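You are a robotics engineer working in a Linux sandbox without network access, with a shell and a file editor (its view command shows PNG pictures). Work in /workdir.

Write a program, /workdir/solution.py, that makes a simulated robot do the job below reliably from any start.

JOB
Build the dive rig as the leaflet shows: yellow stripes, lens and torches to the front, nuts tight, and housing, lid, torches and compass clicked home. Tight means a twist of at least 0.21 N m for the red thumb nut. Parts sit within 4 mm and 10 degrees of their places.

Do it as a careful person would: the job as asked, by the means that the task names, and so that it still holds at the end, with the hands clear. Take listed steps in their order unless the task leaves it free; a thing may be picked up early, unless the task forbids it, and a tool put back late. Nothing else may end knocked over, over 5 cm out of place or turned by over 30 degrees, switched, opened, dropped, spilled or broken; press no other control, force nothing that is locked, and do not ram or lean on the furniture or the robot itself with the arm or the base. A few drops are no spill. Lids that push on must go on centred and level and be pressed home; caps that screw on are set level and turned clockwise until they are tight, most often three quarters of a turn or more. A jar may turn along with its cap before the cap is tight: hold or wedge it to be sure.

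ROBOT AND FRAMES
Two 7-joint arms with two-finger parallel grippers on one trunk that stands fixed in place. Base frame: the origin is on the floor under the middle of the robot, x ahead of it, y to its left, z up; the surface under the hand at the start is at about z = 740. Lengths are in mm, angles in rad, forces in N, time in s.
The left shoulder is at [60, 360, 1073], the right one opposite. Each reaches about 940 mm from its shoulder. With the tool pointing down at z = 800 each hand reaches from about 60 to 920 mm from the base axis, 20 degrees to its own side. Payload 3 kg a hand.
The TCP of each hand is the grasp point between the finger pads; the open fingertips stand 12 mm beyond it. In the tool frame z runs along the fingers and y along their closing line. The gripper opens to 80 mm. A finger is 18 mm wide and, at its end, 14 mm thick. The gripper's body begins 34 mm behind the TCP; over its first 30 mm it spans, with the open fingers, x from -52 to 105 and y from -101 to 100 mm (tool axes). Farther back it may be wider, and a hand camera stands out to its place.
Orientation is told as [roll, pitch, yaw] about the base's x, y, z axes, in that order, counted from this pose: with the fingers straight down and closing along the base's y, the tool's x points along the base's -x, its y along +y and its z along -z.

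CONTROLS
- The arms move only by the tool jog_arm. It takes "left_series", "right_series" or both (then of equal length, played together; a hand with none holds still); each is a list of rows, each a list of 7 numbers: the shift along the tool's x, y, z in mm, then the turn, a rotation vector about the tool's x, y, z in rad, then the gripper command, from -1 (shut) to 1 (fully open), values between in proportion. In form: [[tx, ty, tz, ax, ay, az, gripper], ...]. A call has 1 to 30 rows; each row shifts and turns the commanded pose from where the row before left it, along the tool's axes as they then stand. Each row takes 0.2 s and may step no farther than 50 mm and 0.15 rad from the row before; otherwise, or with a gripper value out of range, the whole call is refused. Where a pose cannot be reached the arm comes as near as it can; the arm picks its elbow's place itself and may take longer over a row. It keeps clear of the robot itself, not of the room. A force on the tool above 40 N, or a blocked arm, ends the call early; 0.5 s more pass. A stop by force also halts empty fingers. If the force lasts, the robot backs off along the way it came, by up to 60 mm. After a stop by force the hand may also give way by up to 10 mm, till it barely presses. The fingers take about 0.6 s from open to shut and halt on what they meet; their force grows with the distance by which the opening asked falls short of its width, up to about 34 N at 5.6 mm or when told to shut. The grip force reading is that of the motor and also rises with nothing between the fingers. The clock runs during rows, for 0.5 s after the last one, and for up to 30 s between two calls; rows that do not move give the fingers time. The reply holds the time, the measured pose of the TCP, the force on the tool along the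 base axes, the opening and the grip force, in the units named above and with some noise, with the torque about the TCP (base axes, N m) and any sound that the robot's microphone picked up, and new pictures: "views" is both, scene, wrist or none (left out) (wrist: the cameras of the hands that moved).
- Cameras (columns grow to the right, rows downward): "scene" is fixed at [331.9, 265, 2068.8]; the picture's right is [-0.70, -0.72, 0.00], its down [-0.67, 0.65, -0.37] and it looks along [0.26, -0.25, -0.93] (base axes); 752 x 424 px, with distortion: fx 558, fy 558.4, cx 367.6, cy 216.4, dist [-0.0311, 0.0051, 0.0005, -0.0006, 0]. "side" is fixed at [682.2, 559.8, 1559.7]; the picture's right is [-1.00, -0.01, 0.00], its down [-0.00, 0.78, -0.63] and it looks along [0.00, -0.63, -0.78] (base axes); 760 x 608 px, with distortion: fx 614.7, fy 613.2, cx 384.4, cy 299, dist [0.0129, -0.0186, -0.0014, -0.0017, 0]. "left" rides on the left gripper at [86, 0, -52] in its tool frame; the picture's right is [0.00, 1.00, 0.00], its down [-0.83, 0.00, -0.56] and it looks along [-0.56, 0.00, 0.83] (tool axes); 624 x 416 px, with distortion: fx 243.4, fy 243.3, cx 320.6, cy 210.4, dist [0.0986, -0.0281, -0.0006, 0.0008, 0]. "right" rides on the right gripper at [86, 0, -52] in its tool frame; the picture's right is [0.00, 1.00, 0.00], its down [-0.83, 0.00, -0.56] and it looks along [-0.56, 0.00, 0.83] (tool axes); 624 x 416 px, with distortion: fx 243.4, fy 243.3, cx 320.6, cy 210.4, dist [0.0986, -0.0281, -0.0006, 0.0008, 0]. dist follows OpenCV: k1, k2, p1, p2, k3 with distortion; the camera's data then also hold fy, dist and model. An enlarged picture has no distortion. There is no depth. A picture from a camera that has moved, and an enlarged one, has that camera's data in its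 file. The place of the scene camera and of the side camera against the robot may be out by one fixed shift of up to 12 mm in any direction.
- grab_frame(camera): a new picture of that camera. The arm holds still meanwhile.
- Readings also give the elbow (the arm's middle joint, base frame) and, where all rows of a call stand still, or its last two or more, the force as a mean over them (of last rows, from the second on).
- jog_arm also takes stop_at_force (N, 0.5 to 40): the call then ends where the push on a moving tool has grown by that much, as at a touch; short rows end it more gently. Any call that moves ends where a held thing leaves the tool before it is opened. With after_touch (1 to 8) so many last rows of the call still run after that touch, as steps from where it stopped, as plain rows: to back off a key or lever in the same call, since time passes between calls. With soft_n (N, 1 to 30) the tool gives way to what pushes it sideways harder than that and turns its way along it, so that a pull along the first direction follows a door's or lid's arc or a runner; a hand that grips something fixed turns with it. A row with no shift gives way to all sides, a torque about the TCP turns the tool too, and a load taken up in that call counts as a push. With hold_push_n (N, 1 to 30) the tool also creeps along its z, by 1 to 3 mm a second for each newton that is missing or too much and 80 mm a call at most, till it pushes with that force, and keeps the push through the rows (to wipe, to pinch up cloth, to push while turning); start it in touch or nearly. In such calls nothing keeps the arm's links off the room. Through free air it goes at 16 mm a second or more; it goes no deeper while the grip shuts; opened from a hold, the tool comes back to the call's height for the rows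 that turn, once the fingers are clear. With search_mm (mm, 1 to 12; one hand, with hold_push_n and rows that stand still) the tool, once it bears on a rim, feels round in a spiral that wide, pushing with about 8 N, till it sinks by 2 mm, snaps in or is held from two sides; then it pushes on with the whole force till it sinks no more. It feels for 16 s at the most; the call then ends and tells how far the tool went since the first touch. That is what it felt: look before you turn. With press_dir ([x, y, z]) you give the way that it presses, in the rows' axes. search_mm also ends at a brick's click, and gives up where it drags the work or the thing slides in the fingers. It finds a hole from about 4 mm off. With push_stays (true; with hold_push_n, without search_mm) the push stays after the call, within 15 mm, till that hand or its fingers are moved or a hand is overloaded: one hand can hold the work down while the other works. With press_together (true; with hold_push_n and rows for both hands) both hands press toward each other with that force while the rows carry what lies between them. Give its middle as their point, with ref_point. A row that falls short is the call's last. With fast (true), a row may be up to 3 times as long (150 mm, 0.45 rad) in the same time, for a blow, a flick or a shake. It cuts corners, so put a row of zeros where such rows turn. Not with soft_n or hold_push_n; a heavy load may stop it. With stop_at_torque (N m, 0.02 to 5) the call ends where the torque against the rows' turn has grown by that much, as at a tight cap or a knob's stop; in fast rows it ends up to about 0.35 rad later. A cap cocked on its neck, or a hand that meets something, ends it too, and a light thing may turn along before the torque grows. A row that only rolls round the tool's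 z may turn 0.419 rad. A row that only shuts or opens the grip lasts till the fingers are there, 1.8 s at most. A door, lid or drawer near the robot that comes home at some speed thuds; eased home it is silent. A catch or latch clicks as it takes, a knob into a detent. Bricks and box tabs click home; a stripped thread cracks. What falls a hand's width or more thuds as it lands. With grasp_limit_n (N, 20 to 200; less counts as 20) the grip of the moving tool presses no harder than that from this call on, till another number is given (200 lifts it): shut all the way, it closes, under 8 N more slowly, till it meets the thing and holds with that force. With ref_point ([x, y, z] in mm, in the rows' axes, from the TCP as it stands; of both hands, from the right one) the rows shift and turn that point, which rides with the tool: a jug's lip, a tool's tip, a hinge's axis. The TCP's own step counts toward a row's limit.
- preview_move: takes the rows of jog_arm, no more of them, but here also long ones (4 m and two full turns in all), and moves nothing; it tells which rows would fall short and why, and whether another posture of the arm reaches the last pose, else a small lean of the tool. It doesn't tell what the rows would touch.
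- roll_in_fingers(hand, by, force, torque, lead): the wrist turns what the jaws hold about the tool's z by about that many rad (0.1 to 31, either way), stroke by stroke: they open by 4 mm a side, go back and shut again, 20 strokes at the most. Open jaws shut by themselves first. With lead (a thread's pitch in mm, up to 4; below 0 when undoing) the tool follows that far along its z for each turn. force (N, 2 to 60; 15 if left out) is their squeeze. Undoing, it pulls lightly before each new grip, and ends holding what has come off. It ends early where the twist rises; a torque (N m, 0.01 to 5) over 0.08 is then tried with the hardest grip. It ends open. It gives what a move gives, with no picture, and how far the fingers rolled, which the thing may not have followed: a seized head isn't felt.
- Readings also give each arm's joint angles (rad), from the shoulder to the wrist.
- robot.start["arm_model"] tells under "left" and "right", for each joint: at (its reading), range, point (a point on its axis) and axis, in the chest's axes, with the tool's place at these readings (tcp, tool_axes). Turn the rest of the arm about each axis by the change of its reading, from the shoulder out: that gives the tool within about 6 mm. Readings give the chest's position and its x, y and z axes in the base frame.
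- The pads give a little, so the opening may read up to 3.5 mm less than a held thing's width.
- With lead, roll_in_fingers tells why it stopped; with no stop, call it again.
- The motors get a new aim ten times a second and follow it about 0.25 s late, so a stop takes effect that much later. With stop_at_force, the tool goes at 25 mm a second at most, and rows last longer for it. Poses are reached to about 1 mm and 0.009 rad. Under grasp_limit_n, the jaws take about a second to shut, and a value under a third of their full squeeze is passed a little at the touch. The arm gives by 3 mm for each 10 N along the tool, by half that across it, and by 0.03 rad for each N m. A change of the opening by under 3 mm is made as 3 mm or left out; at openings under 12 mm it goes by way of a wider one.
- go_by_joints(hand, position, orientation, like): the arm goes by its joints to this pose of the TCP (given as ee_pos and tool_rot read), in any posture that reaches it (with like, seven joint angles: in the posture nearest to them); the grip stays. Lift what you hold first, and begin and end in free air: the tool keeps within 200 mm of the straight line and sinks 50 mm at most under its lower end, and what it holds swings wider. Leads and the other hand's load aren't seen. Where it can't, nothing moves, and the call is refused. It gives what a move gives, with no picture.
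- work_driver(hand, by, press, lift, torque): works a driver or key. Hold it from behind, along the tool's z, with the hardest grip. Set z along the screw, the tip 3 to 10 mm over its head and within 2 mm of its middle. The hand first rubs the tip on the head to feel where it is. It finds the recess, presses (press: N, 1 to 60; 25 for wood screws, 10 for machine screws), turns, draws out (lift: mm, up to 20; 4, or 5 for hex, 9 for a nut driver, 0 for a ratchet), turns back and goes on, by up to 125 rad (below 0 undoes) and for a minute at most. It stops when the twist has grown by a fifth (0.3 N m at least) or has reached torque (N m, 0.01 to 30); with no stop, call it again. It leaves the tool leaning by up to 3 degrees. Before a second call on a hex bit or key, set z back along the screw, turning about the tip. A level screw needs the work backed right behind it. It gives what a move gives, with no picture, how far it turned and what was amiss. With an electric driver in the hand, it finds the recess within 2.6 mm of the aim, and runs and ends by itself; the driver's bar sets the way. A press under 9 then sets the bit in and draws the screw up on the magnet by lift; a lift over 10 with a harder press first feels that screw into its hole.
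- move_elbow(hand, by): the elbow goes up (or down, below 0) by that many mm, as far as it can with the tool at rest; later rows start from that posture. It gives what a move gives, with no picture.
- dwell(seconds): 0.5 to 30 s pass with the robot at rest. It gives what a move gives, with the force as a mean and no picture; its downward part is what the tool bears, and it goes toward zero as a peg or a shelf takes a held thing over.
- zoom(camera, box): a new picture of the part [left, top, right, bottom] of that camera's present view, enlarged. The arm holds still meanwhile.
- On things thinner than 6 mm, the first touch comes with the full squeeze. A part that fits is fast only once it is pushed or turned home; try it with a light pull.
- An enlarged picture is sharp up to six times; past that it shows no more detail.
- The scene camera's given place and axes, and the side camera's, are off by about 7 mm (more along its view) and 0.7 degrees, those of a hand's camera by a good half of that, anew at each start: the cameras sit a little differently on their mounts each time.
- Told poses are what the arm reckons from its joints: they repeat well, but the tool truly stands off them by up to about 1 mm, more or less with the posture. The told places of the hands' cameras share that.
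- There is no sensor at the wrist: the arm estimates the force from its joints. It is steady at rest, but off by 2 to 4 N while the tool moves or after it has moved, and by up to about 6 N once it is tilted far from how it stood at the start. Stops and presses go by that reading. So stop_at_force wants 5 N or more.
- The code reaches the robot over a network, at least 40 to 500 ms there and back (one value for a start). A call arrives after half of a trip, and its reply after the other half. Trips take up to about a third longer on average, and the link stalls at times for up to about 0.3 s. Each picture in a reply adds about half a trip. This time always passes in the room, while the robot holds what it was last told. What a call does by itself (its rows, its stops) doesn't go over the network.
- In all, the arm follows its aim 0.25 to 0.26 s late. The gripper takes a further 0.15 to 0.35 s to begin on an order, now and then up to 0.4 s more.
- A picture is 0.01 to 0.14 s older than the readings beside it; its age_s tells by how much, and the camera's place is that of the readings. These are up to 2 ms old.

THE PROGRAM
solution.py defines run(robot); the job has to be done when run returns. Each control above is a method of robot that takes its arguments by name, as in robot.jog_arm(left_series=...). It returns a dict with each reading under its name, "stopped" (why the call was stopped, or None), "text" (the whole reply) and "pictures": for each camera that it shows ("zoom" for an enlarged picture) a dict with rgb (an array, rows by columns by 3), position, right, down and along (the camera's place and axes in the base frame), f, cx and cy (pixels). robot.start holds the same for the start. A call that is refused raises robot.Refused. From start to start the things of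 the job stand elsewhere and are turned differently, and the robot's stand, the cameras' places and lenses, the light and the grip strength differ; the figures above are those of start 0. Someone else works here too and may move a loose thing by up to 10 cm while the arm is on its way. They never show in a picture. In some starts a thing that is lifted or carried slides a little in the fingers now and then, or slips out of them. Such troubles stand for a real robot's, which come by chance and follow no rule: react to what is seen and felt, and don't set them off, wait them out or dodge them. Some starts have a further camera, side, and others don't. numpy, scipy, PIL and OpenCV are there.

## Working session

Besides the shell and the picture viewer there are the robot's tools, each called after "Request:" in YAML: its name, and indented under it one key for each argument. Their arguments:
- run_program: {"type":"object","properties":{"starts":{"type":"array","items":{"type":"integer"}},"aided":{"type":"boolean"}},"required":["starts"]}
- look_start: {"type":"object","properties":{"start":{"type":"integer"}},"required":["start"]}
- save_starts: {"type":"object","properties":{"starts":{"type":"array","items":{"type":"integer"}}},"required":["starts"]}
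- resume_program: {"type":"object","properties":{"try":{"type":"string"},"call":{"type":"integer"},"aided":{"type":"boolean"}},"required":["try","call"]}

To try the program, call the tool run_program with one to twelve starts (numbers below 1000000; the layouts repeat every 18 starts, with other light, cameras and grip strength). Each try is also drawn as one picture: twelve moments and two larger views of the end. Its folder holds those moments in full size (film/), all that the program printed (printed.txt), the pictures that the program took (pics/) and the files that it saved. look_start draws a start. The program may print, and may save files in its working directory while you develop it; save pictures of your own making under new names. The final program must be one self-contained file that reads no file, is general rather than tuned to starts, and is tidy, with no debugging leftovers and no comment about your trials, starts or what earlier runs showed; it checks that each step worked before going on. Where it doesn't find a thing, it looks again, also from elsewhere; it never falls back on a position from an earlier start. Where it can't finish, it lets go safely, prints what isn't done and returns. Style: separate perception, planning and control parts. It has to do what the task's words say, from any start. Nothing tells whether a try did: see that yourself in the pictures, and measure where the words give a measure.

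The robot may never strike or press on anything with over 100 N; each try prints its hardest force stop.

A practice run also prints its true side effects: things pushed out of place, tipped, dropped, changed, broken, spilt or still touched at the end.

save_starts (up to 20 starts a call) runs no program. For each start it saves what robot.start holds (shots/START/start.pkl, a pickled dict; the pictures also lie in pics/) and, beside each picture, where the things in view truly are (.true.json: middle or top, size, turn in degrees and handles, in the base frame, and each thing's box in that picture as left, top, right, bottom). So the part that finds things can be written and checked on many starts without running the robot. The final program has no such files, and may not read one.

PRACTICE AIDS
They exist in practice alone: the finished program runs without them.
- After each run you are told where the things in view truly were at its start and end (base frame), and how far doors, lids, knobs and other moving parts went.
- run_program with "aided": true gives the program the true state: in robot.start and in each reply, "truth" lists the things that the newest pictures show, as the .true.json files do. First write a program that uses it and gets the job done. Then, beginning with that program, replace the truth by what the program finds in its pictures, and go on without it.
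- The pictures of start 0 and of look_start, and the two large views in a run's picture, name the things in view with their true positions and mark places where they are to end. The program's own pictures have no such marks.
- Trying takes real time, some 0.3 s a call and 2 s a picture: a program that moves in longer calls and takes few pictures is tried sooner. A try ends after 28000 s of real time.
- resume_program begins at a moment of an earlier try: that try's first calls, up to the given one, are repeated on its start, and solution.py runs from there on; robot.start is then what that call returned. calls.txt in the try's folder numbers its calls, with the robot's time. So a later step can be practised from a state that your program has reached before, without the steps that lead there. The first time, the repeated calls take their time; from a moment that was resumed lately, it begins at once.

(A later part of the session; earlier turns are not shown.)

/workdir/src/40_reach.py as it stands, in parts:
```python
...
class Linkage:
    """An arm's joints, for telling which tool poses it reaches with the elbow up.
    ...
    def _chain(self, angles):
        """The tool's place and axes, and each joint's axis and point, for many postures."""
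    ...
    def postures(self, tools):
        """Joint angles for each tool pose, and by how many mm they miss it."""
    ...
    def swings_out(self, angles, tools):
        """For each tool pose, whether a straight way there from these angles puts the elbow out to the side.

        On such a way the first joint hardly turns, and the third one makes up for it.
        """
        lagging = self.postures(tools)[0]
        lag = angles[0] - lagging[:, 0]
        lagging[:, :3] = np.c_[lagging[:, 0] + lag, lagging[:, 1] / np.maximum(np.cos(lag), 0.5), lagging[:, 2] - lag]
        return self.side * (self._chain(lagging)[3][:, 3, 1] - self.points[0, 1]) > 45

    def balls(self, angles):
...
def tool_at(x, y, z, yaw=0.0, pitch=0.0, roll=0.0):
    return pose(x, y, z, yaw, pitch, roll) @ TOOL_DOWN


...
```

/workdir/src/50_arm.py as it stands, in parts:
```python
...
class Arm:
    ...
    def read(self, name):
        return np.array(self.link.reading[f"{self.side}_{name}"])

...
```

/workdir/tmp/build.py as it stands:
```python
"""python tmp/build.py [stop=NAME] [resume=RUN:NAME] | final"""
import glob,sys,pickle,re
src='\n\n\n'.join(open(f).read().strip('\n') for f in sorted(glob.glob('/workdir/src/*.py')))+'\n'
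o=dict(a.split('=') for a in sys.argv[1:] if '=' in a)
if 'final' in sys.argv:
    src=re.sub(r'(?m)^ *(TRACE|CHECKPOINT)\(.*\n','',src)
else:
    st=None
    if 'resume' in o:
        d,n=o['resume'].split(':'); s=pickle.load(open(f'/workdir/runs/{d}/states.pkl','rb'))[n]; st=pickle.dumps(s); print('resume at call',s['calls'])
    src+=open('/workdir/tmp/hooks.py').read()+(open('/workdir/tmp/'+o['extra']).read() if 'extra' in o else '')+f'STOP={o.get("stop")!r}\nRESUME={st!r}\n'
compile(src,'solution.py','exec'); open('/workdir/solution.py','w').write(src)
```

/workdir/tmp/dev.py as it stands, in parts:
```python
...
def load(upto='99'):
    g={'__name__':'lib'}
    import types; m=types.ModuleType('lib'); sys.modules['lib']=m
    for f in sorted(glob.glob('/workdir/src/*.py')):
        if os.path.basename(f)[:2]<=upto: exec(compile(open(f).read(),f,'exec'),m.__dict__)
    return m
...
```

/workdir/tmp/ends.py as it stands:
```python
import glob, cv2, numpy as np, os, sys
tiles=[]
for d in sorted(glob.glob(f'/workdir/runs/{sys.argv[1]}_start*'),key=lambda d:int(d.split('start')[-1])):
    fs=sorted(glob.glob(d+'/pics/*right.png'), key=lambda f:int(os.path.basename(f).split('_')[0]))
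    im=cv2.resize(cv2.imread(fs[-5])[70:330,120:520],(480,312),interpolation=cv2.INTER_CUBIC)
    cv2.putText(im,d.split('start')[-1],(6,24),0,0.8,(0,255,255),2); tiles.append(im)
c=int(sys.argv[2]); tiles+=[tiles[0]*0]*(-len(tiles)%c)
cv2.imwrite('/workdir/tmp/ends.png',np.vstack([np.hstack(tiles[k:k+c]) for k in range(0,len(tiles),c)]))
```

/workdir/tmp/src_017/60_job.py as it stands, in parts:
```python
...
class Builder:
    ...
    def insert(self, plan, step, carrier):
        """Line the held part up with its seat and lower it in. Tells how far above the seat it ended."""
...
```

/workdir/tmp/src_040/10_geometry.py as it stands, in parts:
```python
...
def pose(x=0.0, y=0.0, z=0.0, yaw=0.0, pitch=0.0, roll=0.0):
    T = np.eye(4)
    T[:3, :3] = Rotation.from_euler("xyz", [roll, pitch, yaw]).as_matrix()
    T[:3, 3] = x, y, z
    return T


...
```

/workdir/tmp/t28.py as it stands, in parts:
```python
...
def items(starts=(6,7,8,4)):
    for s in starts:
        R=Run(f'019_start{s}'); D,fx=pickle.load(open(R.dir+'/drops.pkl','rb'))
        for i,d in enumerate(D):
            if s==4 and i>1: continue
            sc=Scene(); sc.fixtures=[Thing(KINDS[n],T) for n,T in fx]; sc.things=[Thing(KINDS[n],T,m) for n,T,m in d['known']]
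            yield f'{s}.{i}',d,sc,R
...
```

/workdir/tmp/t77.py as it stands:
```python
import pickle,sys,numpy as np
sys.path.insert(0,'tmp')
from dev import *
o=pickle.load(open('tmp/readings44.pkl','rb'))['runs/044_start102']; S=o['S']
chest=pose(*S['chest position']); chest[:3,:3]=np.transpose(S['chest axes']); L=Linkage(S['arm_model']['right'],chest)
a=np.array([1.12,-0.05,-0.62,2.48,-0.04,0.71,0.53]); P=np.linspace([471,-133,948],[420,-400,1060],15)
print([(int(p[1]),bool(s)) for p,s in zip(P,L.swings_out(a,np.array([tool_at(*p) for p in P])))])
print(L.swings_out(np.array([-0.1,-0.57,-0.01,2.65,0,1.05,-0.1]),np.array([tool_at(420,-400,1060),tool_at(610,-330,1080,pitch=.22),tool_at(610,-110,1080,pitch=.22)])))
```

```bash
cd /workdir && cp -r src tmp/src_045 && python3 - <<'E'
p='src/40_reach.py'
s=open(p).read()
old='''        return self.side * (self._chain(lagging)[3][:, 3, 1] - self.points[0, 1]) > 45
'''
new='''        aside = self.side * (self._chain(lagging)[3][:, 3, 1] - self.points[0, 1])
        return (aside > 45) & (lagging[:, 1] < 0)
'''
assert old in s
s=s.replace(old,new)
s=s.replace('''        On such a way the first joint hardly turns, and the third one makes up for it.
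''','''        On such a way the first joint hardly turns, and the third one makes up for it;
        an upper arm that leans back then leans outwards.
''')
open(p,'w').write(s)
E
cat tmp/dev.py | head -30; python3 tmp/t77.py; python3 - <<'E'
import pickle,sys,numpy as np
sys.path.insert(0,'/workdir/tmp')
from dev import *
R=pickle.load(open('/workdir/tmp/readings45.pkl','rb'))
for d,o in R.items():
    S=o['S']; chest=pose(*S['chest position']); chest[:3,:3]=np.transpose(S['chest axes'])
    Ls={h:Linkage(S['arm_model'][h],chest) for h in('left','right')}
    prev=S
    for i,n,r,k in o['R']:
        if n=='go_by_joints':
            h=k['hand']; 
            T=tool_at(*k['position'],k['orientation'][2],k['orientation'][1],k['orientation'][0])
            print(d[5:],i,h,np.round(prev[h+'_ee_pos']),'->',np.round(k['position']),np.round(prev[h+'_joint angles'],2)[:3],Ls[h].swings_out(np.array(prev[h+'_joint angles']),T[None]),np.round(Ls[h].postures(T[None])[0][0,:3],2))
        prev=r
E
```

```text
import glob,pickle,sys,json,os
def load(upto='99'):
    g={'__name__':'lib'}
    import types; m=types.ModuleType('lib'); sys.modules['lib']=m
    for f in sorted(glob.glob('/workdir/src/*.py')):
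        if os.path.basename(f)[:2]<=upto: exec(compile(open(f).read(),f,'exec'),m.__dict__)
    return m
lib=load()
lib.TRACE=lib.CHECKPOINT=lambda *a:None
from lib import *
def overlay(view,items,scale=2,others=(),crop=None,col=(0,255,0)):
    im=cv2.resize(view.rgb[:,:,::-1],None,fx=scale,fy=scale,interpolation=cv2.INTER_CUBIC).copy()
    C=inv(view.pose); alluv=[]
    for k,(sh,T) in enumerate(items):
        s=Sighting(view,sh,C@T,[(a,C@b) for j,(a,b) in enumerate(items) if j!=k]+[(a,C@b) for a,b in list(others)+view.blockers],most=3000)
        for u in (s.uv+0.5)*scale-0.5: cv2.circle(im,(int(u[0]*16),int(u[1]*16)),12,col,-1,cv2.LINE_AA,4)
    return im[::-1,::-1].copy()
def sheet(ims,out,cols=2,labels=None):
    h=max(i.shape[0] for i in ims); w=max(i.shape[1] for i in ims); rows=(len(ims)+cols-1)//cols
    M=np.zeros((rows*h,cols*w,3),np.uint8)
    for k,i in enumerate(ims):
        r,c=divmod(k,cols); M[r*h:r*h+i.shape[0],c*w:c*w+i.shape[1]]=i
        if labels: cv2.putText(M,str(labels[k]),(c*w+3,r*h+16),0,0.55,(0,255,255),1,cv2.LINE_AA)
    cv2.imwrite(out,M)
def ring_report(views,shape,T,others=(),reach=12,width=3.0,minn=25):
    """fit each ring's radius, height, and (x,y) offsets, core"""
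    acc={}
    for v in views:
        C=inv(v.pose); s=Sighting(v,shape,C@T,[(a,C@b) for a,b in others],most=6000)
        if len(s.uv)<3: continue
[(-133, False), (-152, False), (-171, False), (-190, False), (-209, True), (-228, True), (-247, True), (-266, True), (-285, True), (-304, True), (-323, True), (-342, True), (-361, True), (-380, True), (-400, True)]
[False False False]
045_start102 1 right [ 439. -364. 1061.] -> [ 420. -400. 1060.] [ 0.1  -0.52 -0.11] [False] [-0.1  -0.57 -0.01]
045_start102 15 left [ 445.  365. 1062.] -> [ 420.  400. 1060.] [ 0.05 -0.47 -0.06] [False] [-0.11 -0.57 -0.  ]
045_start102 29 right [ 430. -388. 1062.] -> [ 420. -400. 1060.] [-0.04 -0.53 -0.04] [False] [-0.1  -0.57 -0.01]
045_start102 295 left [442. 196. 985.] -> [ 420.  400. 1060.] [ 0.63 -0.28 -0.22] [ True] [-0.11 -0.57 -0.  ]
045_start102 703 right [ 434. -324. 1029.] -> [ 420. -400. 1060.] [ 0.13 -0.48 -0.03] [False] [-0.1  -0.57 -0.01]
045_start103 1 right [ 445. -368. 1058.] -> [ 420. -400. 1060.] [ 0.08 -0.49 -0.09] [False] [-0.1  -0.57 -0.01]
045_start103 15 left [ 442.  363. 1062.] -> [ 420.  400. 1060.] [ 0.04 -0.48 -0.04] [False] [-0.1  -0.57 -0.01]
045_start103 29 right [ 427. -388. 1060.] -> [ 420. -400. 1060.] [-0.04 -0.54 -0.04] [False] [-0.1  -0.57 -0.01]
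045_start103 322 left [446. 154. 974.] -> [ 420.  400. 1060.] [ 1.08 -0.23 -0.6 ] [ True] [-0.1  -0.57 -0.01]
045_start103 702 right [ 467. -131. 1060.] -> [ 420. -400. 1060.] [-0.54 -0.42  0.98] [False] [-0.1  -0.57 -0.01]
045_start106 14 left [ 443.  364. 1063.] -> [ 420.  400. 1060.] [ 0.06 -0.48 -0.07] [False] [-0.1  -0.57 -0.01]
045_start106 52 right [ 421. -282.  996.] -> [ 420. -400. 1060.] [ 0.11 -0.44  0.13] [False] [-0.11 -0.57 -0.  ]
045_start106 261 left [419. 114. 968.] -> [ 420.  400. 1060.] [ 1.18 -0.22 -0.58] [ True] [-0.1  -0.57 -0.01]
045_start106 283 right [ 453. -271. 1001.] -> [ 453. -283. 1000.] [ 0.68 -0.23 -0.47] [False] [ 0.17 -0.21  0.  ]
045_start106 296 right [ 731. -522.  971.] -> [ 761. -543.  970.] [-0.15  0.71 -0.1 ] [False] [-0.24  0.89 -0.01]
045_start106 299 right [ 749. -545.  970.] -> [ 650. -561.  970.] [-0.24  0.82 -0.01] [False] [-0.3   0.46 -0.01]
045_start107 13 left [ 444.  364. 1063.] -> [ 420.  400. 1060.] [ 0.05 -0.48 -0.06] [False] [-0.1  -0.57 -0.01]
045_start107 44 right [ 422. -233.  964.] -> [ 420. -400. 1060.] [ 0.48 -0.35 -0.18] [ True] [-0.11 -0.57 -0.  ]
045_start107 267 left [420. 154. 982.] -> [ 420.  400. 1060.] [ 0.82 -0.28 -0.31] [ True] [-0.1  -0.57 -0.01]
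045_start107 670 right [ 421. -172.  966.] -> [ 420. -400. 1060.] [ 0.98 -0.3  -0.51] [ True] [-0.11 -0.57 -0.  ]
045_start108 14 left [ 468.  328. 1066.] -> [ 420.  400. 1060.] [ 0.16 -0.38 -0.08] [False] [-0.1  -0.57 -0.01]
045_start108 46 right [ 444. -224.  964.] -> [ 420. -400. 1060.] [ 0.56 -0.24 -0.19] [ True] [-0.11 -0.57 -0.  ]
045_start108 287 left [445. 155. 973.] -> [ 420.  400. 1060.] [ 0.92 -0.2  -0.43] [ True] [-0.1  -0.57 -0.01]
045_start108 742 right [ 424. -388. 1055.] -> [ 420. -400. 1060.] [-0.02 -0.56 -0.05] [False] [-0.11 -0.57 -0.  ]
045_start109 14 left [ 468.  328. 1065.] -> [ 420.  400. 1060.] [ 0.2  -0.39 -0.11] [ True] [-0.1  -0.57 -0.01]
045_start109 28 right [ 444. -364. 1062.] -> [ 420. -400. 1060.] [ 0.06 -0.48 -0.06] [False] [-0.11 -0.57 -0.  ]
045_start109 254 left [447. 155. 972.] -> [ 420.  400. 1060.] [ 0.72 -0.18 -0.24] [ True] [-0.1  -0.57 -0.01]
045_start112 14 left [ 468.  328. 1064.] -> [ 420.  400. 1060.] [ 0.15 -0.38 -0.07] [False] [-0.1  -0.57 -0.01]
045_start112 28 right [ 443. -364. 1062.] -> [ 420. -400. 1060.] [ 0.06 -0.48 -0.06] [False] [-0.11 -0.57 -0.  ]
045_start112 46 left [ 474.  280. 1042.] -> [ 420.  400. 1060.] [ 0.24 -0.3  -0.05] [ True] [-0.1  -0.57 -0.01]
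045_start112 295 left [421. 155. 975.] -> [ 420.  400. 1060.] [ 0.82 -0.27 -0.3 ] [ True] [-0.1  -0.57 -0.01]
045_start112 763 right [ 419. -362. 1043.] -> [ 420. -400. 1060.] [ 0.   -0.56 -0.01] [False] [-0.11 -0.57 -0.  ]
045_start113 14 left [ 444.  364. 1062.] -> [ 420.  400. 1060.] [ 0.04 -0.48 -0.04] [False] [-0.11 -0.57 -0.  ]
045_start113 28 right [ 445. -365. 1062.] -> [ 420. -400. 1060.] [ 0.06 -0.48 -0.07] [False] [-0.1  -0.57 -0.01]
045_start113 253 left [446. 195. 985.] -> [ 420.  400. 1060.] [ 0.64 -0.27 -0.23] [ True] [-0.11 -0.57 -0.  ]
045_start113 585 right [ 451. -201.  996.] -> [ 420. -400. 1060.] [ 0.46 -0.27 -0.08] [ True] [-0.1  -0.57 -0.01]
045_start113 610 left [ 439.  282. 1022.] -> [ 420.  400. 1060.] [ 0.2  -0.43  0.  ] [ True] [-0.11 -0.57 -0.  ]
045_start118 1 right [ 433. -359. 1055.] -> [ 420. -400. 1060.] [ 0.09 -0.53 -0.08] [False] [-0.1  -0.57 -0.01]
045_start118 15 left [ 443.  363. 1062.] -> [ 420.  400. 1060.] [ 0.02 -0.48 -0.03] [False] [-0.11 -0.57 -0.  ]
045_start118 48 right [ 420. -233.  964.] -> [ 420. -400. 1060.] [ 0.82 -0.4  -0.54] [ True] [-0.1  -0.57 -0.01]
045_start118 279 left [420. 154. 971.] -> [ 420.  400. 1060.] [ 1.01 -0.28 -0.51] [ True] [-0.11 -0.57 -0.  ]
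045_start118 684 right [ 419. -211.  981.] -> [ 420. -400. 1060.] [ 0.59 -0.36 -0.2 ] [ True] [-0.1  -0.57 -0.01]
045_start119 14 left [ 468.  328. 1065.] -> [ 420.  400. 1060.] [ 0.16 -0.38 -0.08] [False] [-0.1  -0.57 -0.01]
045_start119 44 right [ 450. -283.  996.] -> [ 420. -400. 1060.] [ 0.22 -0.34  0.  ] [ True] [-0.1  -0.57 -0.01]
045_start119 232 left [460. 196. 984.] -> [ 420.  400. 1060.] [ 0.47 -0.22 -0.08] [ True] [-0.1  -0.57 -0.01]
045_start119 673 right [ 489. -210.  980.] -> [ 420. -400. 1060.] [ 0.81 -0.17 -0.47] [ True] [-0.1  -0.57 -0.01]
045_start120 1 right [ 466. -335. 1042.] -> [ 420. -400. 1060.] [ 0.14 -0.39 -0.08] [False] [-0.1  -0.57 -0.01]
045_start120 15 left [ 444.  364. 1061.] -> [ 420.  400. 1060.] [ 0.03 -0.48 -0.04] [False] [-0.1  -0.57 -0.  ]
045_start120 29 right [ 428. -388. 1059.] -> [ 420. -400. 1060.] [-0.04 -0.54 -0.03] [False] [-0.1  -0.57 -0.01]
045_start120 268 left [448. 154. 974.] -> [ 420.  400. 1060.] [ 0.86 -0.2  -0.38] [ True] [-0.1  -0.57 -0.  ]
045_start121 14 left [ 466.  328. 1064.] -> [ 420.  400. 1060.] [ 0.15 -0.39 -0.07] [False] [-0.1  -0.57 -0.01]
045_start121 28 right [ 444. -363. 1063.] -> [ 420. -400. 1060.] [ 0.05 -0.48 -0.06] [False] [-0.1  -0.57 -0.  ]
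045_start121 252 left [440. 195. 985.] -> [ 420.  400. 1060.] [ 0.7  -0.29 -0.29] [ True] [-0.1  -0.57 -0.01]
045_start121 643 right [ 464. -171.  964.] -> [ 420. -400. 1060.] [ 1.03 -0.17 -0.6 ] [ True] [-0.1  -0.57 -0.  ]
```

```bash
cd /workdir && python3 tmp/build.py final && python3 tmp/lint.py; cp solution.py tmp/final_046.py && rm -rf tmp/src_046 && cp -r src tmp/src_046 && grep -n "TRACE\|CHECKPOINT\|pickle\|open(" solution.py; wc solution.py; grep -n "print(" solution.py; ls runs | sed 's/.*start//' | sort -n | uniq | tr '\n' ' '
```

```text
attrs never read set()
long []
lines 2806 trail []
3blank []
[(2048, '                print(f"Warning: {line}.")'), (2764, '                print(f"Trying again: {trouble}.")'), (2801, '        print(f"Stopping: {trouble}.")'), (2805, '    print(f"Not done: {\', \'.join(missing)}." if missing else "The rig is built.")')]
  2805  15566 133118 solution.py
2048:                print(f"Warning: {line}.")
2764:                print(f"Trying again: {trouble}.")
2801:        print(f"Stopping: {trouble}.")
2805:    print(f"Not done: {', '.join(missing)}." if missing else "The rig is built.")
0 1 2 3 4 5 6 7 8 9 10 11 12 13 14 15 16 17 18 19 20 21 22 23 24 25 26 27 28 29 30 31 32 33 34 35 36 37 38 39 40 41 42 43 44 45 46 47 48 49 50 51 52 53 54 55 56 57 58 59 60 61 62 63 64 65 66 67 68 69 70 71 72 73 74 75 76 77 78 79 80 81 82 83 84 85 86 87 88 89 90 91 92 93 95 96 97 98 99 102 103 104 105 106 107 108 109 112 113 118 119 120 121 
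```

Request:
run_program:
  starts: [122,123,124,125,126,127,128,129,130,131,138,139]

```text
start 122: the program ran to its end; ended at 1410 s after 752 calls; force stops 0; side effects: none; picture: runs/046_start122/film.png
truly, at the start (base frame, mm): blue rig base middle [675.0, -34.0, 805.0], turned -93.0 degrees; steel trim weight middle [773.0, 169.0, 750.0], turned -90.0 degrees; black hand grip middle [777.0, 291.0, 786.0], turned -90.0 degrees; steel trim weight middle [702.0, 149.0, 750.0], turned 153.0 degrees; black hand grip middle [635.0, 239.0, 786.0], turned -5.0 degrees; white rig camera middle [755.0, 73.0, 762.0], turned -88.0 degrees; orange slide filter middle [585.0, 173.0, 766.0], turned -90.0 degrees; blue top bar middle [669.0, -451.0, 769.0], turned -178.0 degrees; yellow float middle [782.0, -192.0, 762.0], turned 68.0 degrees; yellow float middle [707.0, -366.0, 766.0], turned -3.0 degrees; open-top rig housing middle [698.0, 285.0, 763.0], turned -90.0 degrees; teal housing lid middle [587.0, 297.0, 752.0], turned 12.0 degrees; red thumb nut middle [623.0, -264.0, 752.0], turned -88.0 degrees; red thumb nut middle [625.0, -332.0, 752.0], turned -88.0 degrees; black dive torch middle [769.0, -266.0, 779.0], turned -88.0 degrees; black dive torch middle [771.0, -334.0, 779.0], turned -88.0 degrees
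truly, at the end (base frame, mm): blue rig base middle [420.0, 1.0, 805.0], turned -90.0 degrees; steel trim weight middle [421.0, -91.0, 758.0], turned -60.0 degrees; black hand grip middle [420.0, -90.0, 806.0], turned 91.0 degrees; steel trim weight middle [420.0, 93.0, 758.0], turned -102.0 degrees; black hand grip middle [420.0, 94.0, 806.0], turned -4.0 degrees; white rig camera middle [425.0, 2.0, 778.0], turned -91.0 degrees; orange slide filter middle [401.0, 2.0, 785.0], turned -90.0 degrees; blue top bar middle [421.0, 1.0, 865.0], turned -90.0 degrees; yellow float middle [420.0, -44.0, 878.0], turned -157.0 degrees; yellow float middle [420.0, 46.0, 878.0], turned -3.0 degrees; open-top rig housing middle [419.0, 1.0, 771.0], turned -90.0 degrees; teal housing lid middle [424.0, 1.0, 798.0], turned 90.0 degrees; red thumb nut middle [421.0, -91.0, 864.0], turned 145.0 degrees; red thumb nut middle [420.0, 93.0, 864.0], turned -136.0 degrees; black dive torch middle [421.0, -133.0, 879.0], turned -90.0 degrees; black dive torch middle [420.0, 135.0, 879.0], turned -90.0 degrees
Trying again: the right arm did not get through (stopped in row 16 (right hand): the held thing left the tool; the commanded pose is now the measured one).
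The rig is built.

start 123: the program ran to its end; ended at 1114 s after 658 calls; force stops 0; side effects: none; picture: runs/046_start123/film.png
truly, at the start (base frame, mm): blue rig base middle [636.0, 36.0, 805.0], turned -132.0 degrees; steel trim weight middle [786.0, 120.0, 746.0], turned 11.0 degrees; black hand grip middle [795.0, 239.0, 786.0], turned -98.0 degrees; steel trim weight middle [674.0, 230.0, 750.0], turned 140.0 degrees; black hand grip middle [744.0, 196.0, 786.0], turned -2.0 degrees; white rig camera middle [635.0, 335.0, 766.0], turned -90.0 degrees; orange slide filter middle [585.0, 223.0, 766.0], turned -90.0 degrees; blue top bar middle [703.0, -362.0, 771.0], turned 8.0 degrees; yellow float middle [677.0, -137.0, 762.0], turned -179.0 degrees; yellow float middle [783.0, -119.0, 762.0], turned 166.0 degrees; open-top rig housing middle [698.0, 335.0, 763.0], turned -90.0 degrees; teal housing lid middle [573.0, 335.0, 752.0], turned -90.0 degrees; red thumb nut middle [623.0, -207.0, 752.0], turned -90.0 degrees; red thumb nut middle [623.0, -275.0, 752.0], turned -90.0 degrees; black dive torch middle [769.0, -213.0, 779.0], turned -90.0 degrees; black dive torch middle [769.0, -281.0, 779.0], turned -90.0 degrees
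truly, at the end (base frame, mm): blue rig base middle [419.0, 2.0, 805.0], turned -92.0 degrees; steel trim weight middle [422.0, 94.0, 758.0], turned 37.0 degrees; black hand grip middle [416.0, -90.0, 806.0], turned -100.0 degrees; steel trim weight middle [417.0, -91.0, 758.0], turned -178.0 degrees; black hand grip middle [423.0, 94.0, 806.0], turned -4.0 degrees; white rig camera middle [422.0, 0.0, 778.0], turned -92.0 degrees; orange slide filter middle [400.0, 3.0, 785.0], turned -92.0 degrees; blue top bar middle [420.0, 2.0, 865.0], turned -92.0 degrees; yellow float middle [422.0, 48.0, 878.0], turned 179.0 degrees; yellow float middle [419.0, -44.0, 878.0], turned 135.0 degrees; open-top rig housing middle [418.0, 2.0, 771.0], turned -92.0 degrees; teal housing lid middle [423.0, 2.0, 798.0], turned -92.0 degrees; red thumb nut middle [416.0, -90.0, 864.0], turned -15.0 degrees; red thumb nut middle [422.0, 94.0, 864.0], turned -145.0 degrees; black dive torch middle [415.0, -132.0, 879.0], turned -92.0 degrees; black dive torch middle [424.0, 136.0, 879.0], turned -92.0 degrees
Trying again: the right arm did not get through (stopped in row 9 (right hand): the held thing left the tool; the commanded pose is now the measured one).
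The rig is built.

start 124: the program ran to its end; ended at 1274 s after 702 calls; force stops 0; side effects: none; picture: runs/046_start124/film.png
truly, at the start (base frame, mm): blue rig base middle [632.0, -27.0, 805.0], turned 133.0 degrees; steel trim weight middle [617.0, 143.0, 746.0], turned 69.0 degrees; black hand grip middle [717.0, 241.0, 786.0], turned 111.0 degrees; steel trim weight middle [645.0, 243.0, 750.0], turned -73.0 degrees; black hand grip middle [760.0, 321.0, 786.0], turned 143.0 degrees; white rig camera middle [635.0, 335.0, 766.0], turned -90.0 degrees; orange slide filter middle [585.0, 223.0, 766.0], turned -90.0 degrees; blue top bar middle [785.0, -372.0, 769.0], turned -174.0 degrees; yellow float middle [691.0, -207.0, 766.0], turned -90.0 degrees; yellow float middle [699.0, -293.0, 766.0], turned 112.0 degrees; open-top rig housing middle [698.0, 335.0, 763.0], turned -90.0 degrees; teal housing lid middle [573.0, 335.0, 752.0], turned -90.0 degrees; red thumb nut middle [623.0, -207.0, 752.0], turned -90.0 degrees; red thumb nut middle [623.0, -275.0, 752.0], turned -90.0 degrees; black dive torch middle [769.0, -213.0, 779.0], turned -90.0 degrees; black dive torch middle [769.0, -281.0, 779.0], turned -90.0 degrees
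truly, at the end (base frame, mm): blue rig base middle [420.0, 1.0, 805.0], turned -90.0 degrees; steel trim weight middle [419.0, 93.0, 758.0], turned 70.0 degrees; black hand grip middle [420.0, 93.0, 806.0], turned 111.0 degrees; steel trim weight middle [421.0, -91.0, 758.0], turned 74.0 degrees; black hand grip middle [421.0, -90.0, 806.0], turned 144.0 degrees; white rig camera middle [423.0, 0.0, 778.0], turned -89.0 degrees; orange slide filter middle [400.0, 1.0, 785.0], turned -90.0 degrees; blue top bar middle [421.0, 1.0, 865.0], turned -90.0 degrees; yellow float middle [420.0, 46.0, 878.0], turned -90.0 degrees; yellow float middle [421.0, -44.0, 878.0], turned 112.0 degrees; open-top rig housing middle [419.0, 1.0, 771.0], turned -90.0 degrees; teal housing lid middle [424.0, 1.0, 798.0], turned -90.0 degrees; red thumb nut middle [420.0, -91.0, 864.0], turned 163.0 degrees; red thumb nut middle [420.0, 93.0, 864.0], turned -82.0 degrees; black dive torch middle [420.0, 135.0, 879.0], turned -90.0 degrees; black dive torch middle [421.0, -133.0, 879.0], turned -90.0 degrees
Trying again: the weight did not come up with the hand.
The rig is built.

start 125: the program ran to its end; ended at 1489 s after 739 calls; force stops 0; side effects: none; picture: runs/046_start125/film.png
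truly, at the start (base frame, mm): blue rig base middle [617.0, -99.0, 805.0], turned 152.0 degrees; steel trim weight middle [588.0, 40.0, 746.0], turned -75.0 degrees; black hand grip middle [777.0, 241.0, 786.0], turned -90.0 degrees; steel trim weight middle [785.0, 25.0, 746.0], turned -178.0 degrees; black hand grip middle [699.0, 159.0, 786.0], turned -127.0 degrees; white rig camera middle [633.0, 195.0, 766.0], turned -79.0 degrees; orange slide filter middle [585.0, 123.0, 766.0], turned -90.0 degrees; blue top bar middle [673.0, -457.0, 771.0], turned 0.0 degrees; yellow float middle [607.0, -235.0, 762.0], turned -52.0 degrees; yellow float middle [684.0, -354.0, 766.0], turned -142.0 degrees; open-top rig housing middle [698.0, 235.0, 763.0], turned -90.0 degrees; teal housing lid middle [573.0, 235.0, 752.0], turned -90.0 degrees; red thumb nut middle [623.0, -307.0, 752.0], turned -90.0 degrees; red thumb nut middle [623.0, -375.0, 752.0], turned -90.0 degrees; black dive torch middle [769.0, -313.0, 779.0], turned -90.0 degrees; black dive torch middle [769.0, -381.0, 779.0], turned -90.0 degrees
truly, at the end (base frame, mm): blue rig base middle [420.0, 1.0, 805.0], turned -91.0 degrees; steel trim weight middle [422.0, 94.0, 758.0], turned 14.0 degrees; black hand grip middle [420.0, -91.0, 806.0], turned -163.0 degrees; steel trim weight middle [419.0, -91.0, 758.0], turned -118.0 degrees; black hand grip middle [421.0, 94.0, 806.0], turned -172.0 degrees; white rig camera middle [425.0, 1.0, 778.0], turned -90.0 degrees; orange slide filter middle [402.0, 1.0, 785.0], turned -91.0 degrees; blue top bar middle [420.0, 1.0, 865.0], turned -91.0 degrees; yellow float middle [420.0, -44.0, 878.0], turned -52.0 degrees; yellow float middle [421.0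, 47.0, 878.0], turned -143.0 degrees; open-top rig housing middle [420.0, 1.0, 771.0], turned -91.0 degrees; teal housing lid middle [424.0, 1.0, 798.0], turned -91.0 degrees; red thumb nut middle [420.0, -91.0, 864.0], turned -166.0 degrees; red thumb nut middle [421.0, 93.0, 864.0], turned -77.0 degrees; black dive torch middle [419.0, -132.0, 879.0], turned -91.0 degrees; black dive torch middle [422.0, 135.0, 879.0], turned -90.0 degrees
Trying again: the left arm did not get through (stopped in row 30 (left hand): the held thing left the tool; the commanded pose is now the measured one).
Trying again: the left arm did not get through (stopped in row 16 (left hand): the held thing left the tool; the commanded pose is now the measured one).
Trying again: the bar did not come up with the hand.
The rig is built.

start 126: the program ran to its end; ended at 1259 s after 667 calls; force stops 0; side effects: none; picture: runs/046_start126/film.png
truly, at the start (base frame, mm): blue rig base middle [729.0, -49.0, 805.0], turned 3.0 degrees; steel trim weight middle [824.0, 75.0, 746.0], turned 3.0 degrees; black hand grip middle [826.0, 260.0, 786.0], turned -134.0 degrees; steel trim weight middle [737.0, 151.0, 750.0], turned -2.0 degrees; black hand grip middle [811.0, 202.0, 786.0], turned -42.0 degrees; white rig camera middle [685.0, 285.0, 766.0], turned -90.0 degrees; orange slide filter middle [635.0, 173.0, 766.0], turned -90.0 degrees; blue top bar middle [723.0, -407.0, 771.0], turned 0.0 degrees; yellow float middle [603.0, -195.0, 762.0], turned 79.0 degrees; yellow float middle [754.0, -348.0, 766.0], turned -121.0 degrees; open-top rig housing middle [748.0, 285.0, 763.0], turned -90.0 degrees; teal housing lid middle [634.0, 274.0, 752.0],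 turned 89.0 degrees; red thumb nut middle [673.0, -257.0, 752.0], turned -90.0 degrees; red thumb nut middle [673.0, -325.0, 752.0], turned -90.0 degrees; black dive torch middle [819.0, -263.0, 779.0], turned -90.0 degrees; black dive torch middle [819.0, -331.0, 779.0], turned -90.0 degrees
truly, at the end (base frame, mm): blue rig base middle [471.0, 2.0, 805.0], turned -90.0 degrees; steel trim weight middle [472.0, -90.0, 758.0], turned 47.0 degrees; black hand grip middle [471.0, -90.0, 806.0], turned -134.0 degrees; steel trim weight middle [471.0, 94.0, 758.0], turned 89.0 degrees; black hand grip middle [470.0, 94.0, 806.0], turned 108.0 degrees; white rig camera middle [475.0, 1.0, 778.0], turned -90.0 degrees; orange slide filter middle [451.0, 1.0, 785.0], turned -90.0 degrees; blue top bar middle [470.0, 2.0, 865.0], turned -89.0 degrees; yellow float middle [471.0, -44.0, 878.0], turned -101.0 degrees; yellow float middle [470.0, 48.0, 878.0], turned -166.0 degrees; open-top rig housing middle [470.0, 2.0, 771.0], turned -90.0 degrees; teal housing lid middle [475.0, 2.0, 798.0], turned 90.0 degrees; red thumb nut middle [471.0, -90.0, 864.0], turned 86.0 degrees; red thumb nut middle [470.0, 94.0, 864.0], turned 56.0 degrees; black dive torch middle [469.0, 136.0, 879.0], turned -89.0 degrees; black dive torch middle [472.0, -132.0, 879.0], turned -90.0 degrees
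The rig is built.

start 127: the program ran to its end; ended at 1138 s after 670 calls; force stops 0; side effects: none; picture: runs/046_start127/film.png
truly, at the start (base frame, mm): blue rig base middle [728.0, 23.0, 805.0], turned -179.0 degrees; steel trim weight middle [810.0, 121.0, 746.0], turned -112.0 degrees; black hand grip middle [846.0, 308.0, 786.0], turned -148.0 degrees; steel trim weight middle [631.0, 123.0, 746.0], turned 47.0 degrees; black hand grip middle [709.0, 161.0, 782.0], turned -122.0 degrees; white rig camera middle [866.0, 118.0, 762.0], turned 92.0 degrees; orange slide filter middle [635.0, 234.0, 766.0], turned -92.0 degrees; blue top bar middle [723.0, -357.0, 771.0], turned 0.0 degrees; yellow float middle [686.0, -145.0, 762.0], turned 51.0 degrees; yellow float middle [741.0, -275.0, 766.0], turned -90.0 degrees; open-top rig housing middle [752.0, 342.0, 763.0], turned -92.0 degrees; teal housing lid middle [627.0, 346.0, 752.0], turned -92.0 degrees; red thumb nut middle [673.0, -207.0, 752.0], turned -90.0 degrees; red thumb nut middle [673.0, -275.0, 752.0], turned -90.0 degrees; black dive torch middle [819.0, -213.0, 779.0], turned -90.0 degrees; black dive torch middle [819.0, -281.0, 779.0], turned -90.0 degrees
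truly, at the end (base frame, mm): blue rig base middle [473.0, 1.0, 805.0], turned -91.0 degrees; steel trim weight middle [472.0, -91.0, 758.0], turned 106.0 degrees; black hand grip middle [472.0, -91.0, 806.0], turned 32.0 degrees; steel trim weight middle [475.0, 92.0, 758.0], turned -14.0 degrees; black hand grip middle [475.0, 93.0, 806.0], turned -122.0 degrees; white rig camera middle [478.0, 1.0, 778.0], turned -90.0 degrees; orange slide filter middle [454.0, 1.0, 785.0], turned -91.0 degrees; blue top bar middle [474.0, 0.0, 865.0], turned -91.0 degrees; yellow float middle [473.0, -45.0, 878.0], turned 51.0 degrees; yellow float middle [474.0, 46.0, 878.0], turned -91.0 degrees; open-top rig housing middle [473.0, 1.0, 771.0], turned -91.0 degrees; teal housing lid middle [477.0, 1.0, 798.0], turned -91.0 degrees; red thumb nut middle [472.0, -91.0, 864.0], turned 155.0 degrees; red thumb nut middle [474.0, 93.0, 864.0], turned -143.0 degrees; black dive torch middle [472.0, -134.0, 879.0], turned -90.0 degrees; black dive torch middle [475.0, 134.0, 879.0], turned -91.0 degrees
The rig is built.

start 128: the program ran to its end; ended at 1348 s after 730 calls; force stops 0; side effects: none; picture: runs/046_start128/film.png
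truly, at the start (base frame, mm): blue rig base middle [643.0, -13.0, 805.0], turned -135.0 degrees; steel trim weight middle [773.0, 219.0, 750.0], turned -90.0 degrees; black hand grip middle [800.0, 334.0, 786.0], turned -51.0 degrees; steel trim weight middle [684.0, 205.0, 750.0], turned -67.0 degrees; black hand grip middle [681.0, 136.0, 782.0], turned -9.0 degrees; white rig camera middle [641.0, 344.0, 766.0], turned 92.0 degrees; orange slide filter middle [585.0, 223.0, 766.0], turned -90.0 degrees; blue top bar middle [653.0, -399.0, 768.0], turned -9.0 degrees; yellow float middle [691.0, -207.0, 766.0], turned -90.0 degrees; yellow float middle [691.0, -275.0, 766.0], turned -90.0 degrees; open-top rig housing middle [698.0, 335.0, 763.0], turned -90.0 degrees; teal housing lid middle [573.0, 335.0, 752.0], turned -90.0 degrees; red thumb nut middle [623.0, -207.0, 752.0], turned -90.0 degrees; red thumb nut middle [623.0, -275.0, 752.0], turned -90.0 degrees; black dive torch middle [769.0, -213.0, 779.0], turned -90.0 degrees; black dive torch middle [769.0, -281.0, 779.0], turned -90.0 degrees
truly, at the end (base frame, mm): blue rig base middle [420.0, 1.0, 805.0], turned -90.0 degrees; steel trim weight middle [421.0, -91.0, 758.0], turned -10.0 degrees; black hand grip middle [421.0, -90.0, 806.0], turned 133.0 degrees; steel trim weight middle [421.0, 94.0, 758.0], turned -112.0 degrees; black hand grip middle [420.0, 93.0, 806.0], turned -14.0 degrees; white rig camera middle [425.0, 1.0, 778.0], turned -91.0 degrees; orange slide filter middle [402.0, 2.0, 785.0], turned -90.0 degrees; blue top bar middle [421.0, 1.0, 865.0], turned -90.0 degrees; yellow float middle [421.0, 47.0, 878.0], turned -45.0 degrees; yellow float middle [421.0, -45.0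, 878.0], turned -90.0 degrees; open-top rig housing middle [420.0, 1.0, 771.0], turned -90.0 degrees; teal housing lid middle [424.0, 1.0, 798.0], turned -90.0 degrees; red thumb nut middle [420.0, -91.0, 864.0], turned -139.0 degrees; red thumb nut middle [420.0, 93.0, 864.0], turned -141.0 degrees; black dive torch middle [421.0, -133.0, 879.0], turned -90.0 degrees; black dive torch middle [421.0, 135.0, 879.0], turned -90.0 degrees
Trying again: the left arm did not get through (stopped in row 8 (left hand): the held thing left the tool; the commanded pose is now the measured one).
Trying again: the grip did not come up with the hand.
The rig is built.

start 129: the program ran to its end; ended at 1056 s after 651 calls; force stops 0; side effects: none; picture: runs/046_start129/film.png
truly, at the start (base frame, mm): blue rig base middle [631.0, -19.0, 805.0], turned -4.0 degrees; steel trim weight middle [629.0, 190.0, 750.0], turned -115.0 degrees; black hand grip middle [608.0, 114.0, 782.0], turned 145.0 degrees; steel trim weight middle [775.0, 187.0, 750.0], turned -20.0 degrees; black hand grip middle [757.0, 268.0, 786.0], turned -156.0 degrees; white rig camera middle [626.0, 294.0, 766.0], turned -89.0 degrees; orange slide filter middle [577.0, 181.0, 766.0], turned -89.0 degrees; blue top bar middle [673.0, -407.0, 771.0], turned 0.0 degrees; yellow float middle [567.0, -178.0, 762.0], turned -144.0 degrees; yellow float middle [691.0, -325.0, 766.0], turned -90.0 degrees; open-top rig housing middle [689.0, 295.0, 763.0], turned -89.0 degrees; teal housing lid middle [564.0, 293.0, 752.0], turned -89.0 degrees; red thumb nut middle [623.0, -257.0, 752.0], turned -90.0 degrees; red thumb nut middle [637.0, -339.0, 752.0], turned 105.0 degrees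; black dive torch middle [769.0, -263.0, 779.0], turned -90.0 degrees; black dive torch middle [769.0, -331.0, 779.0], turned -90.0 degrees
truly, at the end (base frame, mm): blue rig base middle [414.0, 2.0, 805.0], turned -91.0 degrees; steel trim weight middle [415.0, 94.0, 758.0], turned 35.0 degrees; black hand grip middle [413.0, -90.0, 806.0], turned 144.0 degrees; steel trim weight middle [414.0, -90.0, 758.0], turned 9.0 degrees; black hand grip middle [415.0, 94.0, 806.0], turned 24.0 degrees; white rig camera middle [419.0, 3.0, 778.0], turned -90.0 degrees; orange slide filter middle [394.0, 2.0, 785.0], turned -90.0 degrees; blue top bar middle [414.0, 2.0, 865.0], turned -90.0 degrees; yellow float middle [414.0, -44.0, 878.0], turned -144.0 degrees; yellow float middle [415.0, 48.0, 878.0], turned -90.0 degrees; open-top rig housing middle [413.0, 2.0, 771.0], turned -90.0 degrees; teal housing lid middle [418.0, 2.0, 798.0], turned -90.0 degrees; red thumb nut middle [413.0, -90.0, 864.0], turned -156.0 degrees; red thumb nut middle [415.0, 94.0, 864.0], turned 115.0 degrees; black dive torch middle [413.0, -132.0, 879.0], turned -90.0 degrees; black dive torch middle [415.0, 136.0, 879.0], turned -91.0 degrees
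Trying again: the lid did not come up with the hand.
The rig is built.

start 130: the program ran to its end; ended at 1189 s after 677 calls; force stops 0; side effects: none; picture: runs/046_start130/film.png
truly, at the start (base frame, mm): blue rig base middle [625.0, -6.0, 805.0], turned 51.0 degrees; steel trim weight middle [771.0, 222.0, 750.0], turned -92.0 degrees; black hand grip middle [760.0, 343.0, 786.0], turned 22.0 degrees; steel trim weight middle [705.0, 224.0, 750.0], turned -92.0 degrees; black hand grip middle [649.0, 231.0, 786.0], turned 35.0 degrees; white rig camera middle [763.0, 133.0, 762.0], turned -93.0 degrees; orange slide filter middle [583.0, 233.0, 766.0], turned -92.0 degrees; blue top bar middle [626.0, -408.0, 767.0], turned -1.0 degrees; yellow float middle [797.0, -137.0, 762.0], turned -136.0 degrees; yellow float middle [686.0, -250.0, 766.0], turned -171.0 degrees; open-top rig housing middle [700.0, 341.0, 763.0], turned -92.0 degrees; teal housing lid middle [575.0, 345.0, 752.0], turned -92.0 degrees; red thumb nut middle [623.0, -205.0, 752.0], turned 14.0 degrees; red thumb nut middle [622.0, -283.0, 752.0], turned -88.0 degrees; black dive torch middle [766.0, -216.0, 779.0], turned -88.0 degrees; black dive torch middle [768.0, -284.0, 779.0], turned -88.0 degrees
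truly, at the end (base frame, mm): blue rig base middle [421.0, 1.0, 805.0], turned -89.0 degrees; steel trim weight middle [422.0, -91.0, 758.0], turned -46.0 degrees; black hand grip middle [419.0, 93.0, 806.0], turned -68.0 degrees; steel trim weight middle [420.0, 93.0, 758.0], turned 44.0 degrees; black hand grip middle [422.0, -91.0, 806.0], turned -79.0 degrees; white rig camera middle [424.0, 0.0, 778.0], turned -90.0 degrees; orange slide filter middle [401.0, 0.0, 785.0], turned -90.0 degrees; blue top bar middle [420.0, 1.0, 865.0], turned -89.0 degrees; yellow float middle [421.0, -44.0, 878.0], turned -166.0 degrees; yellow float middle [419.0, 47.0, 878.0], turned -170.0 degrees; open-top rig housing middle [420.0, 1.0, 771.0], turned -90.0 degrees; teal housing lid middle [425.0, 1.0, 798.0], turned -90.0 degrees; red thumb nut middle [422.0, -91.0, 864.0], turned -127.0 degrees; red thumb nut middle [420.0, 93.0, 864.0], turned -73.0 degrees; black dive torch middle [418.0, 135.0, 879.0], turned -89.0 degrees; black dive torch middle [422.0, -133.0, 879.0], turned -89.0 degrees
Trying again: the left arm did not get through (stopped in row 6 (left hand): the held thing left the tool; the commanded pose is now the measured one).
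The rig is built.

start 131: the program ran to its end; ended at 1108 s after 641 calls; force stops 0; side effects: none; picture: runs/046_start131/film.png
truly, at the start (base frame, mm): blue rig base middle [694.0, 55.0, 805.0], turned -20.0 degrees; steel trim weight middle [834.0, 271.0, 750.0], turned -90.0 degrees; black hand grip middle [760.0, 275.0, 786.0], turned -54.0 degrees; steel trim weight middle [841.0, 190.0, 746.0], turned 56.0 degrees; black hand grip middle [640.0, 174.0, 782.0], turned -71.0 degrees; white rig camera middle [696.0, 387.0, 766.0], turned -90.0 degrees; orange slide filter middle [646.0, 275.0, 766.0], turned -90.0 degrees; blue top bar middle [727.0, -313.0, 771.0], turned 3.0 degrees; yellow float middle [624.0, -72.0, 762.0], turned -63.0 degrees; yellow float middle [727.0, -190.0, 766.0], turned -110.0 degrees; open-top rig housing middle [759.0, 387.0, 763.0], turned -90.0 degrees; teal housing lid middle [634.0, 387.0, 752.0], turned -90.0 degrees; red thumb nut middle [670.0, -166.0, 752.0], turned -87.0 degrees; red thumb nut middle [673.0, -234.0, 752.0], turned -87.0 degrees; black dive torch middle [816.0, -165.0, 779.0], turned -87.0 degrees; black dive torch middle [819.0, -233.0, 779.0], turned -87.0 degrees
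truly, at the end (base frame, mm): blue rig base middle [482.0, 1.0, 805.0], turned -90.0 degrees; steel trim weight middle [481.0, -91.0, 758.0], turned -135.0 degrees; black hand grip middle [480.0, -91.0, 806.0], turned 125.0 degrees; steel trim weight middle [482.0, 93.0, 758.0], turned 115.0 degrees; black hand grip middle [482.0, 93.0, 806.0], turned -71.0 degrees; white rig camera middle [486.0, 1.0, 778.0], turned -91.0 degrees; orange slide filter middle [462.0, 1.0, 785.0], turned -91.0 degrees; blue top bar middle [482.0, 1.0, 865.0], turned -90.0 degrees; yellow float middle [483.0, 47.0, 878.0], turned -64.0 degrees; yellow float middle [481.0, -44.0, 878.0], turned -110.0 degrees; open-top rig housing middle [481.0, 1.0, 771.0], turned -91.0 degrees; teal housing lid middle [486.0, 1.0, 798.0], turned -91.0 degrees; red thumb nut middle [481.0, -91.0, 864.0], turned -78.0 degrees; red thumb nut middle [482.0, 93.0, 864.0], turned -140.0 degrees; black dive torch middle [481.0, -133.0, 879.0], turned -90.0 degrees; black dive torch middle [482.0, 135.0, 879.0], turned -90.0 degrees
The rig is built.

start 138: the program ran to its end; ended at 1142 s after 655 calls; force stops 0; side effects: none; picture: runs/046_start138/film.png
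truly, at the start (base frame, mm): blue rig base middle [715.0, 86.0, 805.0], turned -89.0 degrees; steel trim weight middle [603.0, 245.0, 746.0], turned 23.0 degrees; black hand grip middle [829.0, 449.0, 786.0], turned -90.0 degrees; steel trim weight middle [749.0, 345.0, 750.0], turned -23.0 degrees; black hand grip middle [821.0, 371.0, 786.0], turned -3.0 degrees; white rig camera middle [833.0, 316.0, 766.0], turned -174.0 degrees; orange slide filter middle [636.0, 332.0, 766.0], turned -90.0 degrees; blue top bar middle [723.0, -257.0, 771.0], turned 0.0 degrees; yellow float middle [741.0, -107.0, 766.0], turned -90.0 degrees; yellow float middle [741.0, -175.0, 766.0], turned -90.0 degrees; open-top rig housing middle [750.0, 444.0, 763.0], turned -90.0 degrees; teal housing lid middle [625.0, 445.0, 752.0], turned -90.0 degrees; red thumb nut middle [665.0, -101.0, 752.0], turned -75.0 degrees; red thumb nut middle [673.0, -175.0, 752.0], turned -90.0 degrees; black dive torch middle [819.0, -113.0, 779.0], turned -90.0 degrees; black dive torch middle [819.0, -181.0, 779.0], turned -90.0 degrees
truly, at the end (base frame, mm): blue rig base middle [472.0, -1.0, 805.0], turned -90.0 degrees; steel trim weight middle [472.0, 91.0, 758.0], turned -52.0 degrees; black hand grip middle [473.0, -92.0, 806.0], turned 90.0 degrees; steel trim weight middle [472.0, -93.0, 758.0], turned 144.0 degrees; black hand grip middle [473.0, 91.0, 806.0], turned -3.0 degrees; white rig camera middle [475.0, 0.0, 778.0], turned -90.0 degrees; orange slide filter middle [452.0, -1.0, 785.0], turned -90.0 degrees; blue top bar middle [473.0, -1.0, 865.0], turned -90.0 degrees; yellow float middle [473.0, 46.0, 878.0], turned -45.0 degrees; yellow float middle [473.0, -46.0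, 878.0], turned -90.0 degrees; open-top rig housing middle [472.0, -1.0, 771.0], turned -90.0 degrees; teal housing lid middle [476.0, -1.0, 798.0], turned -90.0 degrees; red thumb nut middle [472.0, -93.0, 864.0], turned 136.0 degrees; red thumb nut middle [472.0, 91.0, 864.0], turned -136.0 degrees; black dive torch middle [473.0, -135.0, 879.0], turned -90.0 degrees; black dive torch middle [473.0, 133.0, 879.0], turned -90.0 degrees
The rig is built.

start 139: the program ran to its end; ended at 1438 s after 678 calls; force stops 0; side effects: none; picture: runs/046_start139/film.png
truly, at the start (base frame, mm): blue rig base middle [685.0, 10.0, 805.0], turned -1.0 degrees; steel trim weight middle [830.0, 362.0, 750.0], turned 44.0 degrees; black hand grip middle [686.0, 300.0, 786.0], turned 95.0 degrees; steel trim weight middle [648.0, 176.0, 746.0], turned 123.0 degrees; black hand grip middle [717.0, 241.0, 786.0], turned 121.0 degrees; white rig camera middle [685.0, 385.0, 766.0], turned -90.0 degrees; orange slide filter middle [635.0, 273.0, 766.0], turned -90.0 degrees; blue top bar middle [723.0, -307.0, 771.0], turned 0.0 degrees; yellow float middle [843.0, -79.0, 762.0], turned 82.0 degrees; yellow float middle [735.0, -145.0, 766.0], turned 55.0 degrees; open-top rig housing middle [748.0, 385.0, 763.0], turned -90.0 degrees; teal housing lid middle [623.0, 385.0, 752.0], turned -90.0 degrees; red thumb nut middle [673.0, -157.0, 752.0], turned -90.0 degrees; red thumb nut middle [673.0, -225.0, 752.0], turned -90.0 degrees; black dive torch middle [819.0, -163.0, 779.0], turned -90.0 degrees; black dive torch middle [819.0, -231.0, 779.0], turned -90.0 degrees
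truly, at the end (base frame, mm): blue rig base middle [471.0, 3.0, 805.0], turned -90.0 degrees; steel trim weight middle [471.0, -89.0, 758.0], turned 11.0 degrees; black hand grip middle [471.0, -89.0, 806.0], turned -85.0 degrees; steel trim weight middle [472.0, 94.0, 758.0], turned 63.0 degrees; black hand grip middle [473.0, 94.0, 806.0], turned 119.0 degrees; white rig camera middle [475.0, 3.0, 778.0], turned -91.0 degrees; orange slide filter middle [452.0, 3.0, 785.0], turned -90.0 degrees; blue top bar middle [472.0, 2.0, 865.0], turned -90.0 degrees; yellow float middle [472.0, -43.0, 878.0], turned -98.0 degrees; yellow float middle [472.0, 48.0, 878.0], turned 55.0 degrees; open-top rig housing middle [470.0, 3.0, 771.0], turned -90.0 degrees; teal housing lid middle [475.0, 3.0, 798.0], turned -91.0 degrees; red thumb nut middle [470.0, -89.0, 864.0], turned -147.0 degrees; red thumb nut middle [472.0, 95.0, 864.0], turned -110.0 degrees; black dive torch middle [471.0, -132.0, 879.0], turned -90.0 degrees; black dive torch middle [473.0, 136.0, 879.0], turned -90.0 degrees
The rig is built.
```

```bash
cd /workdir && for d in runs/046_start*; do echo "== $d"; cat $d/printed.txt; done; ls runs/046_start122; python3 tmp/ends.py 046 4; grep -il "leant\|thud" runs/046_start*/*.txt
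```

```text
== runs/046_start122
Trying again: the right arm did not get through (stopped in row 16 (right hand): the held thing left the tool; the commanded pose is now the measured one).
The rig is built.
== runs/046_start123
Trying again: the right arm did not get through (stopped in row 9 (right hand): the held thing left the tool; the commanded pose is now the measured one).
The rig is built.
== runs/046_start124
Trying again: the weight did not come up with the hand.
The rig is built.
== runs/046_start125
Trying again: the left arm did not get through (stopped in row 30 (left hand): the held thing left the tool; the commanded pose is now the measured one).
Trying again: the left arm did not get through (stopped in row 16 (left hand): the held thing left the tool; the commanded pose is now the measured one).
Trying again: the bar did not come up with the hand.
The rig is built.
== runs/046_start126
The rig is built.
== runs/046_start127
The rig is built.
== runs/046_start128
Trying again: the left arm did not get through (stopped in row 8 (left hand): the held thing left the tool; the commanded pose is now the measured one).
Trying again: the grip did not come up with the hand.
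The rig is built.
== runs/046_start129
Trying again: the lid did not come up with the hand.
The rig is built.
== runs/046_start130
Trying again: the left arm did not get through (stopped in row 6 (left hand): the held thing left the tool; the commanded pose is now the measured one).
The rig is built.
== runs/046_start131
The rig is built.
== runs/046_start138
The rig is built.
== runs/046_start139
The rig is built.
calls.txt
film
film.png
pics
printed.txt
solution.py
```

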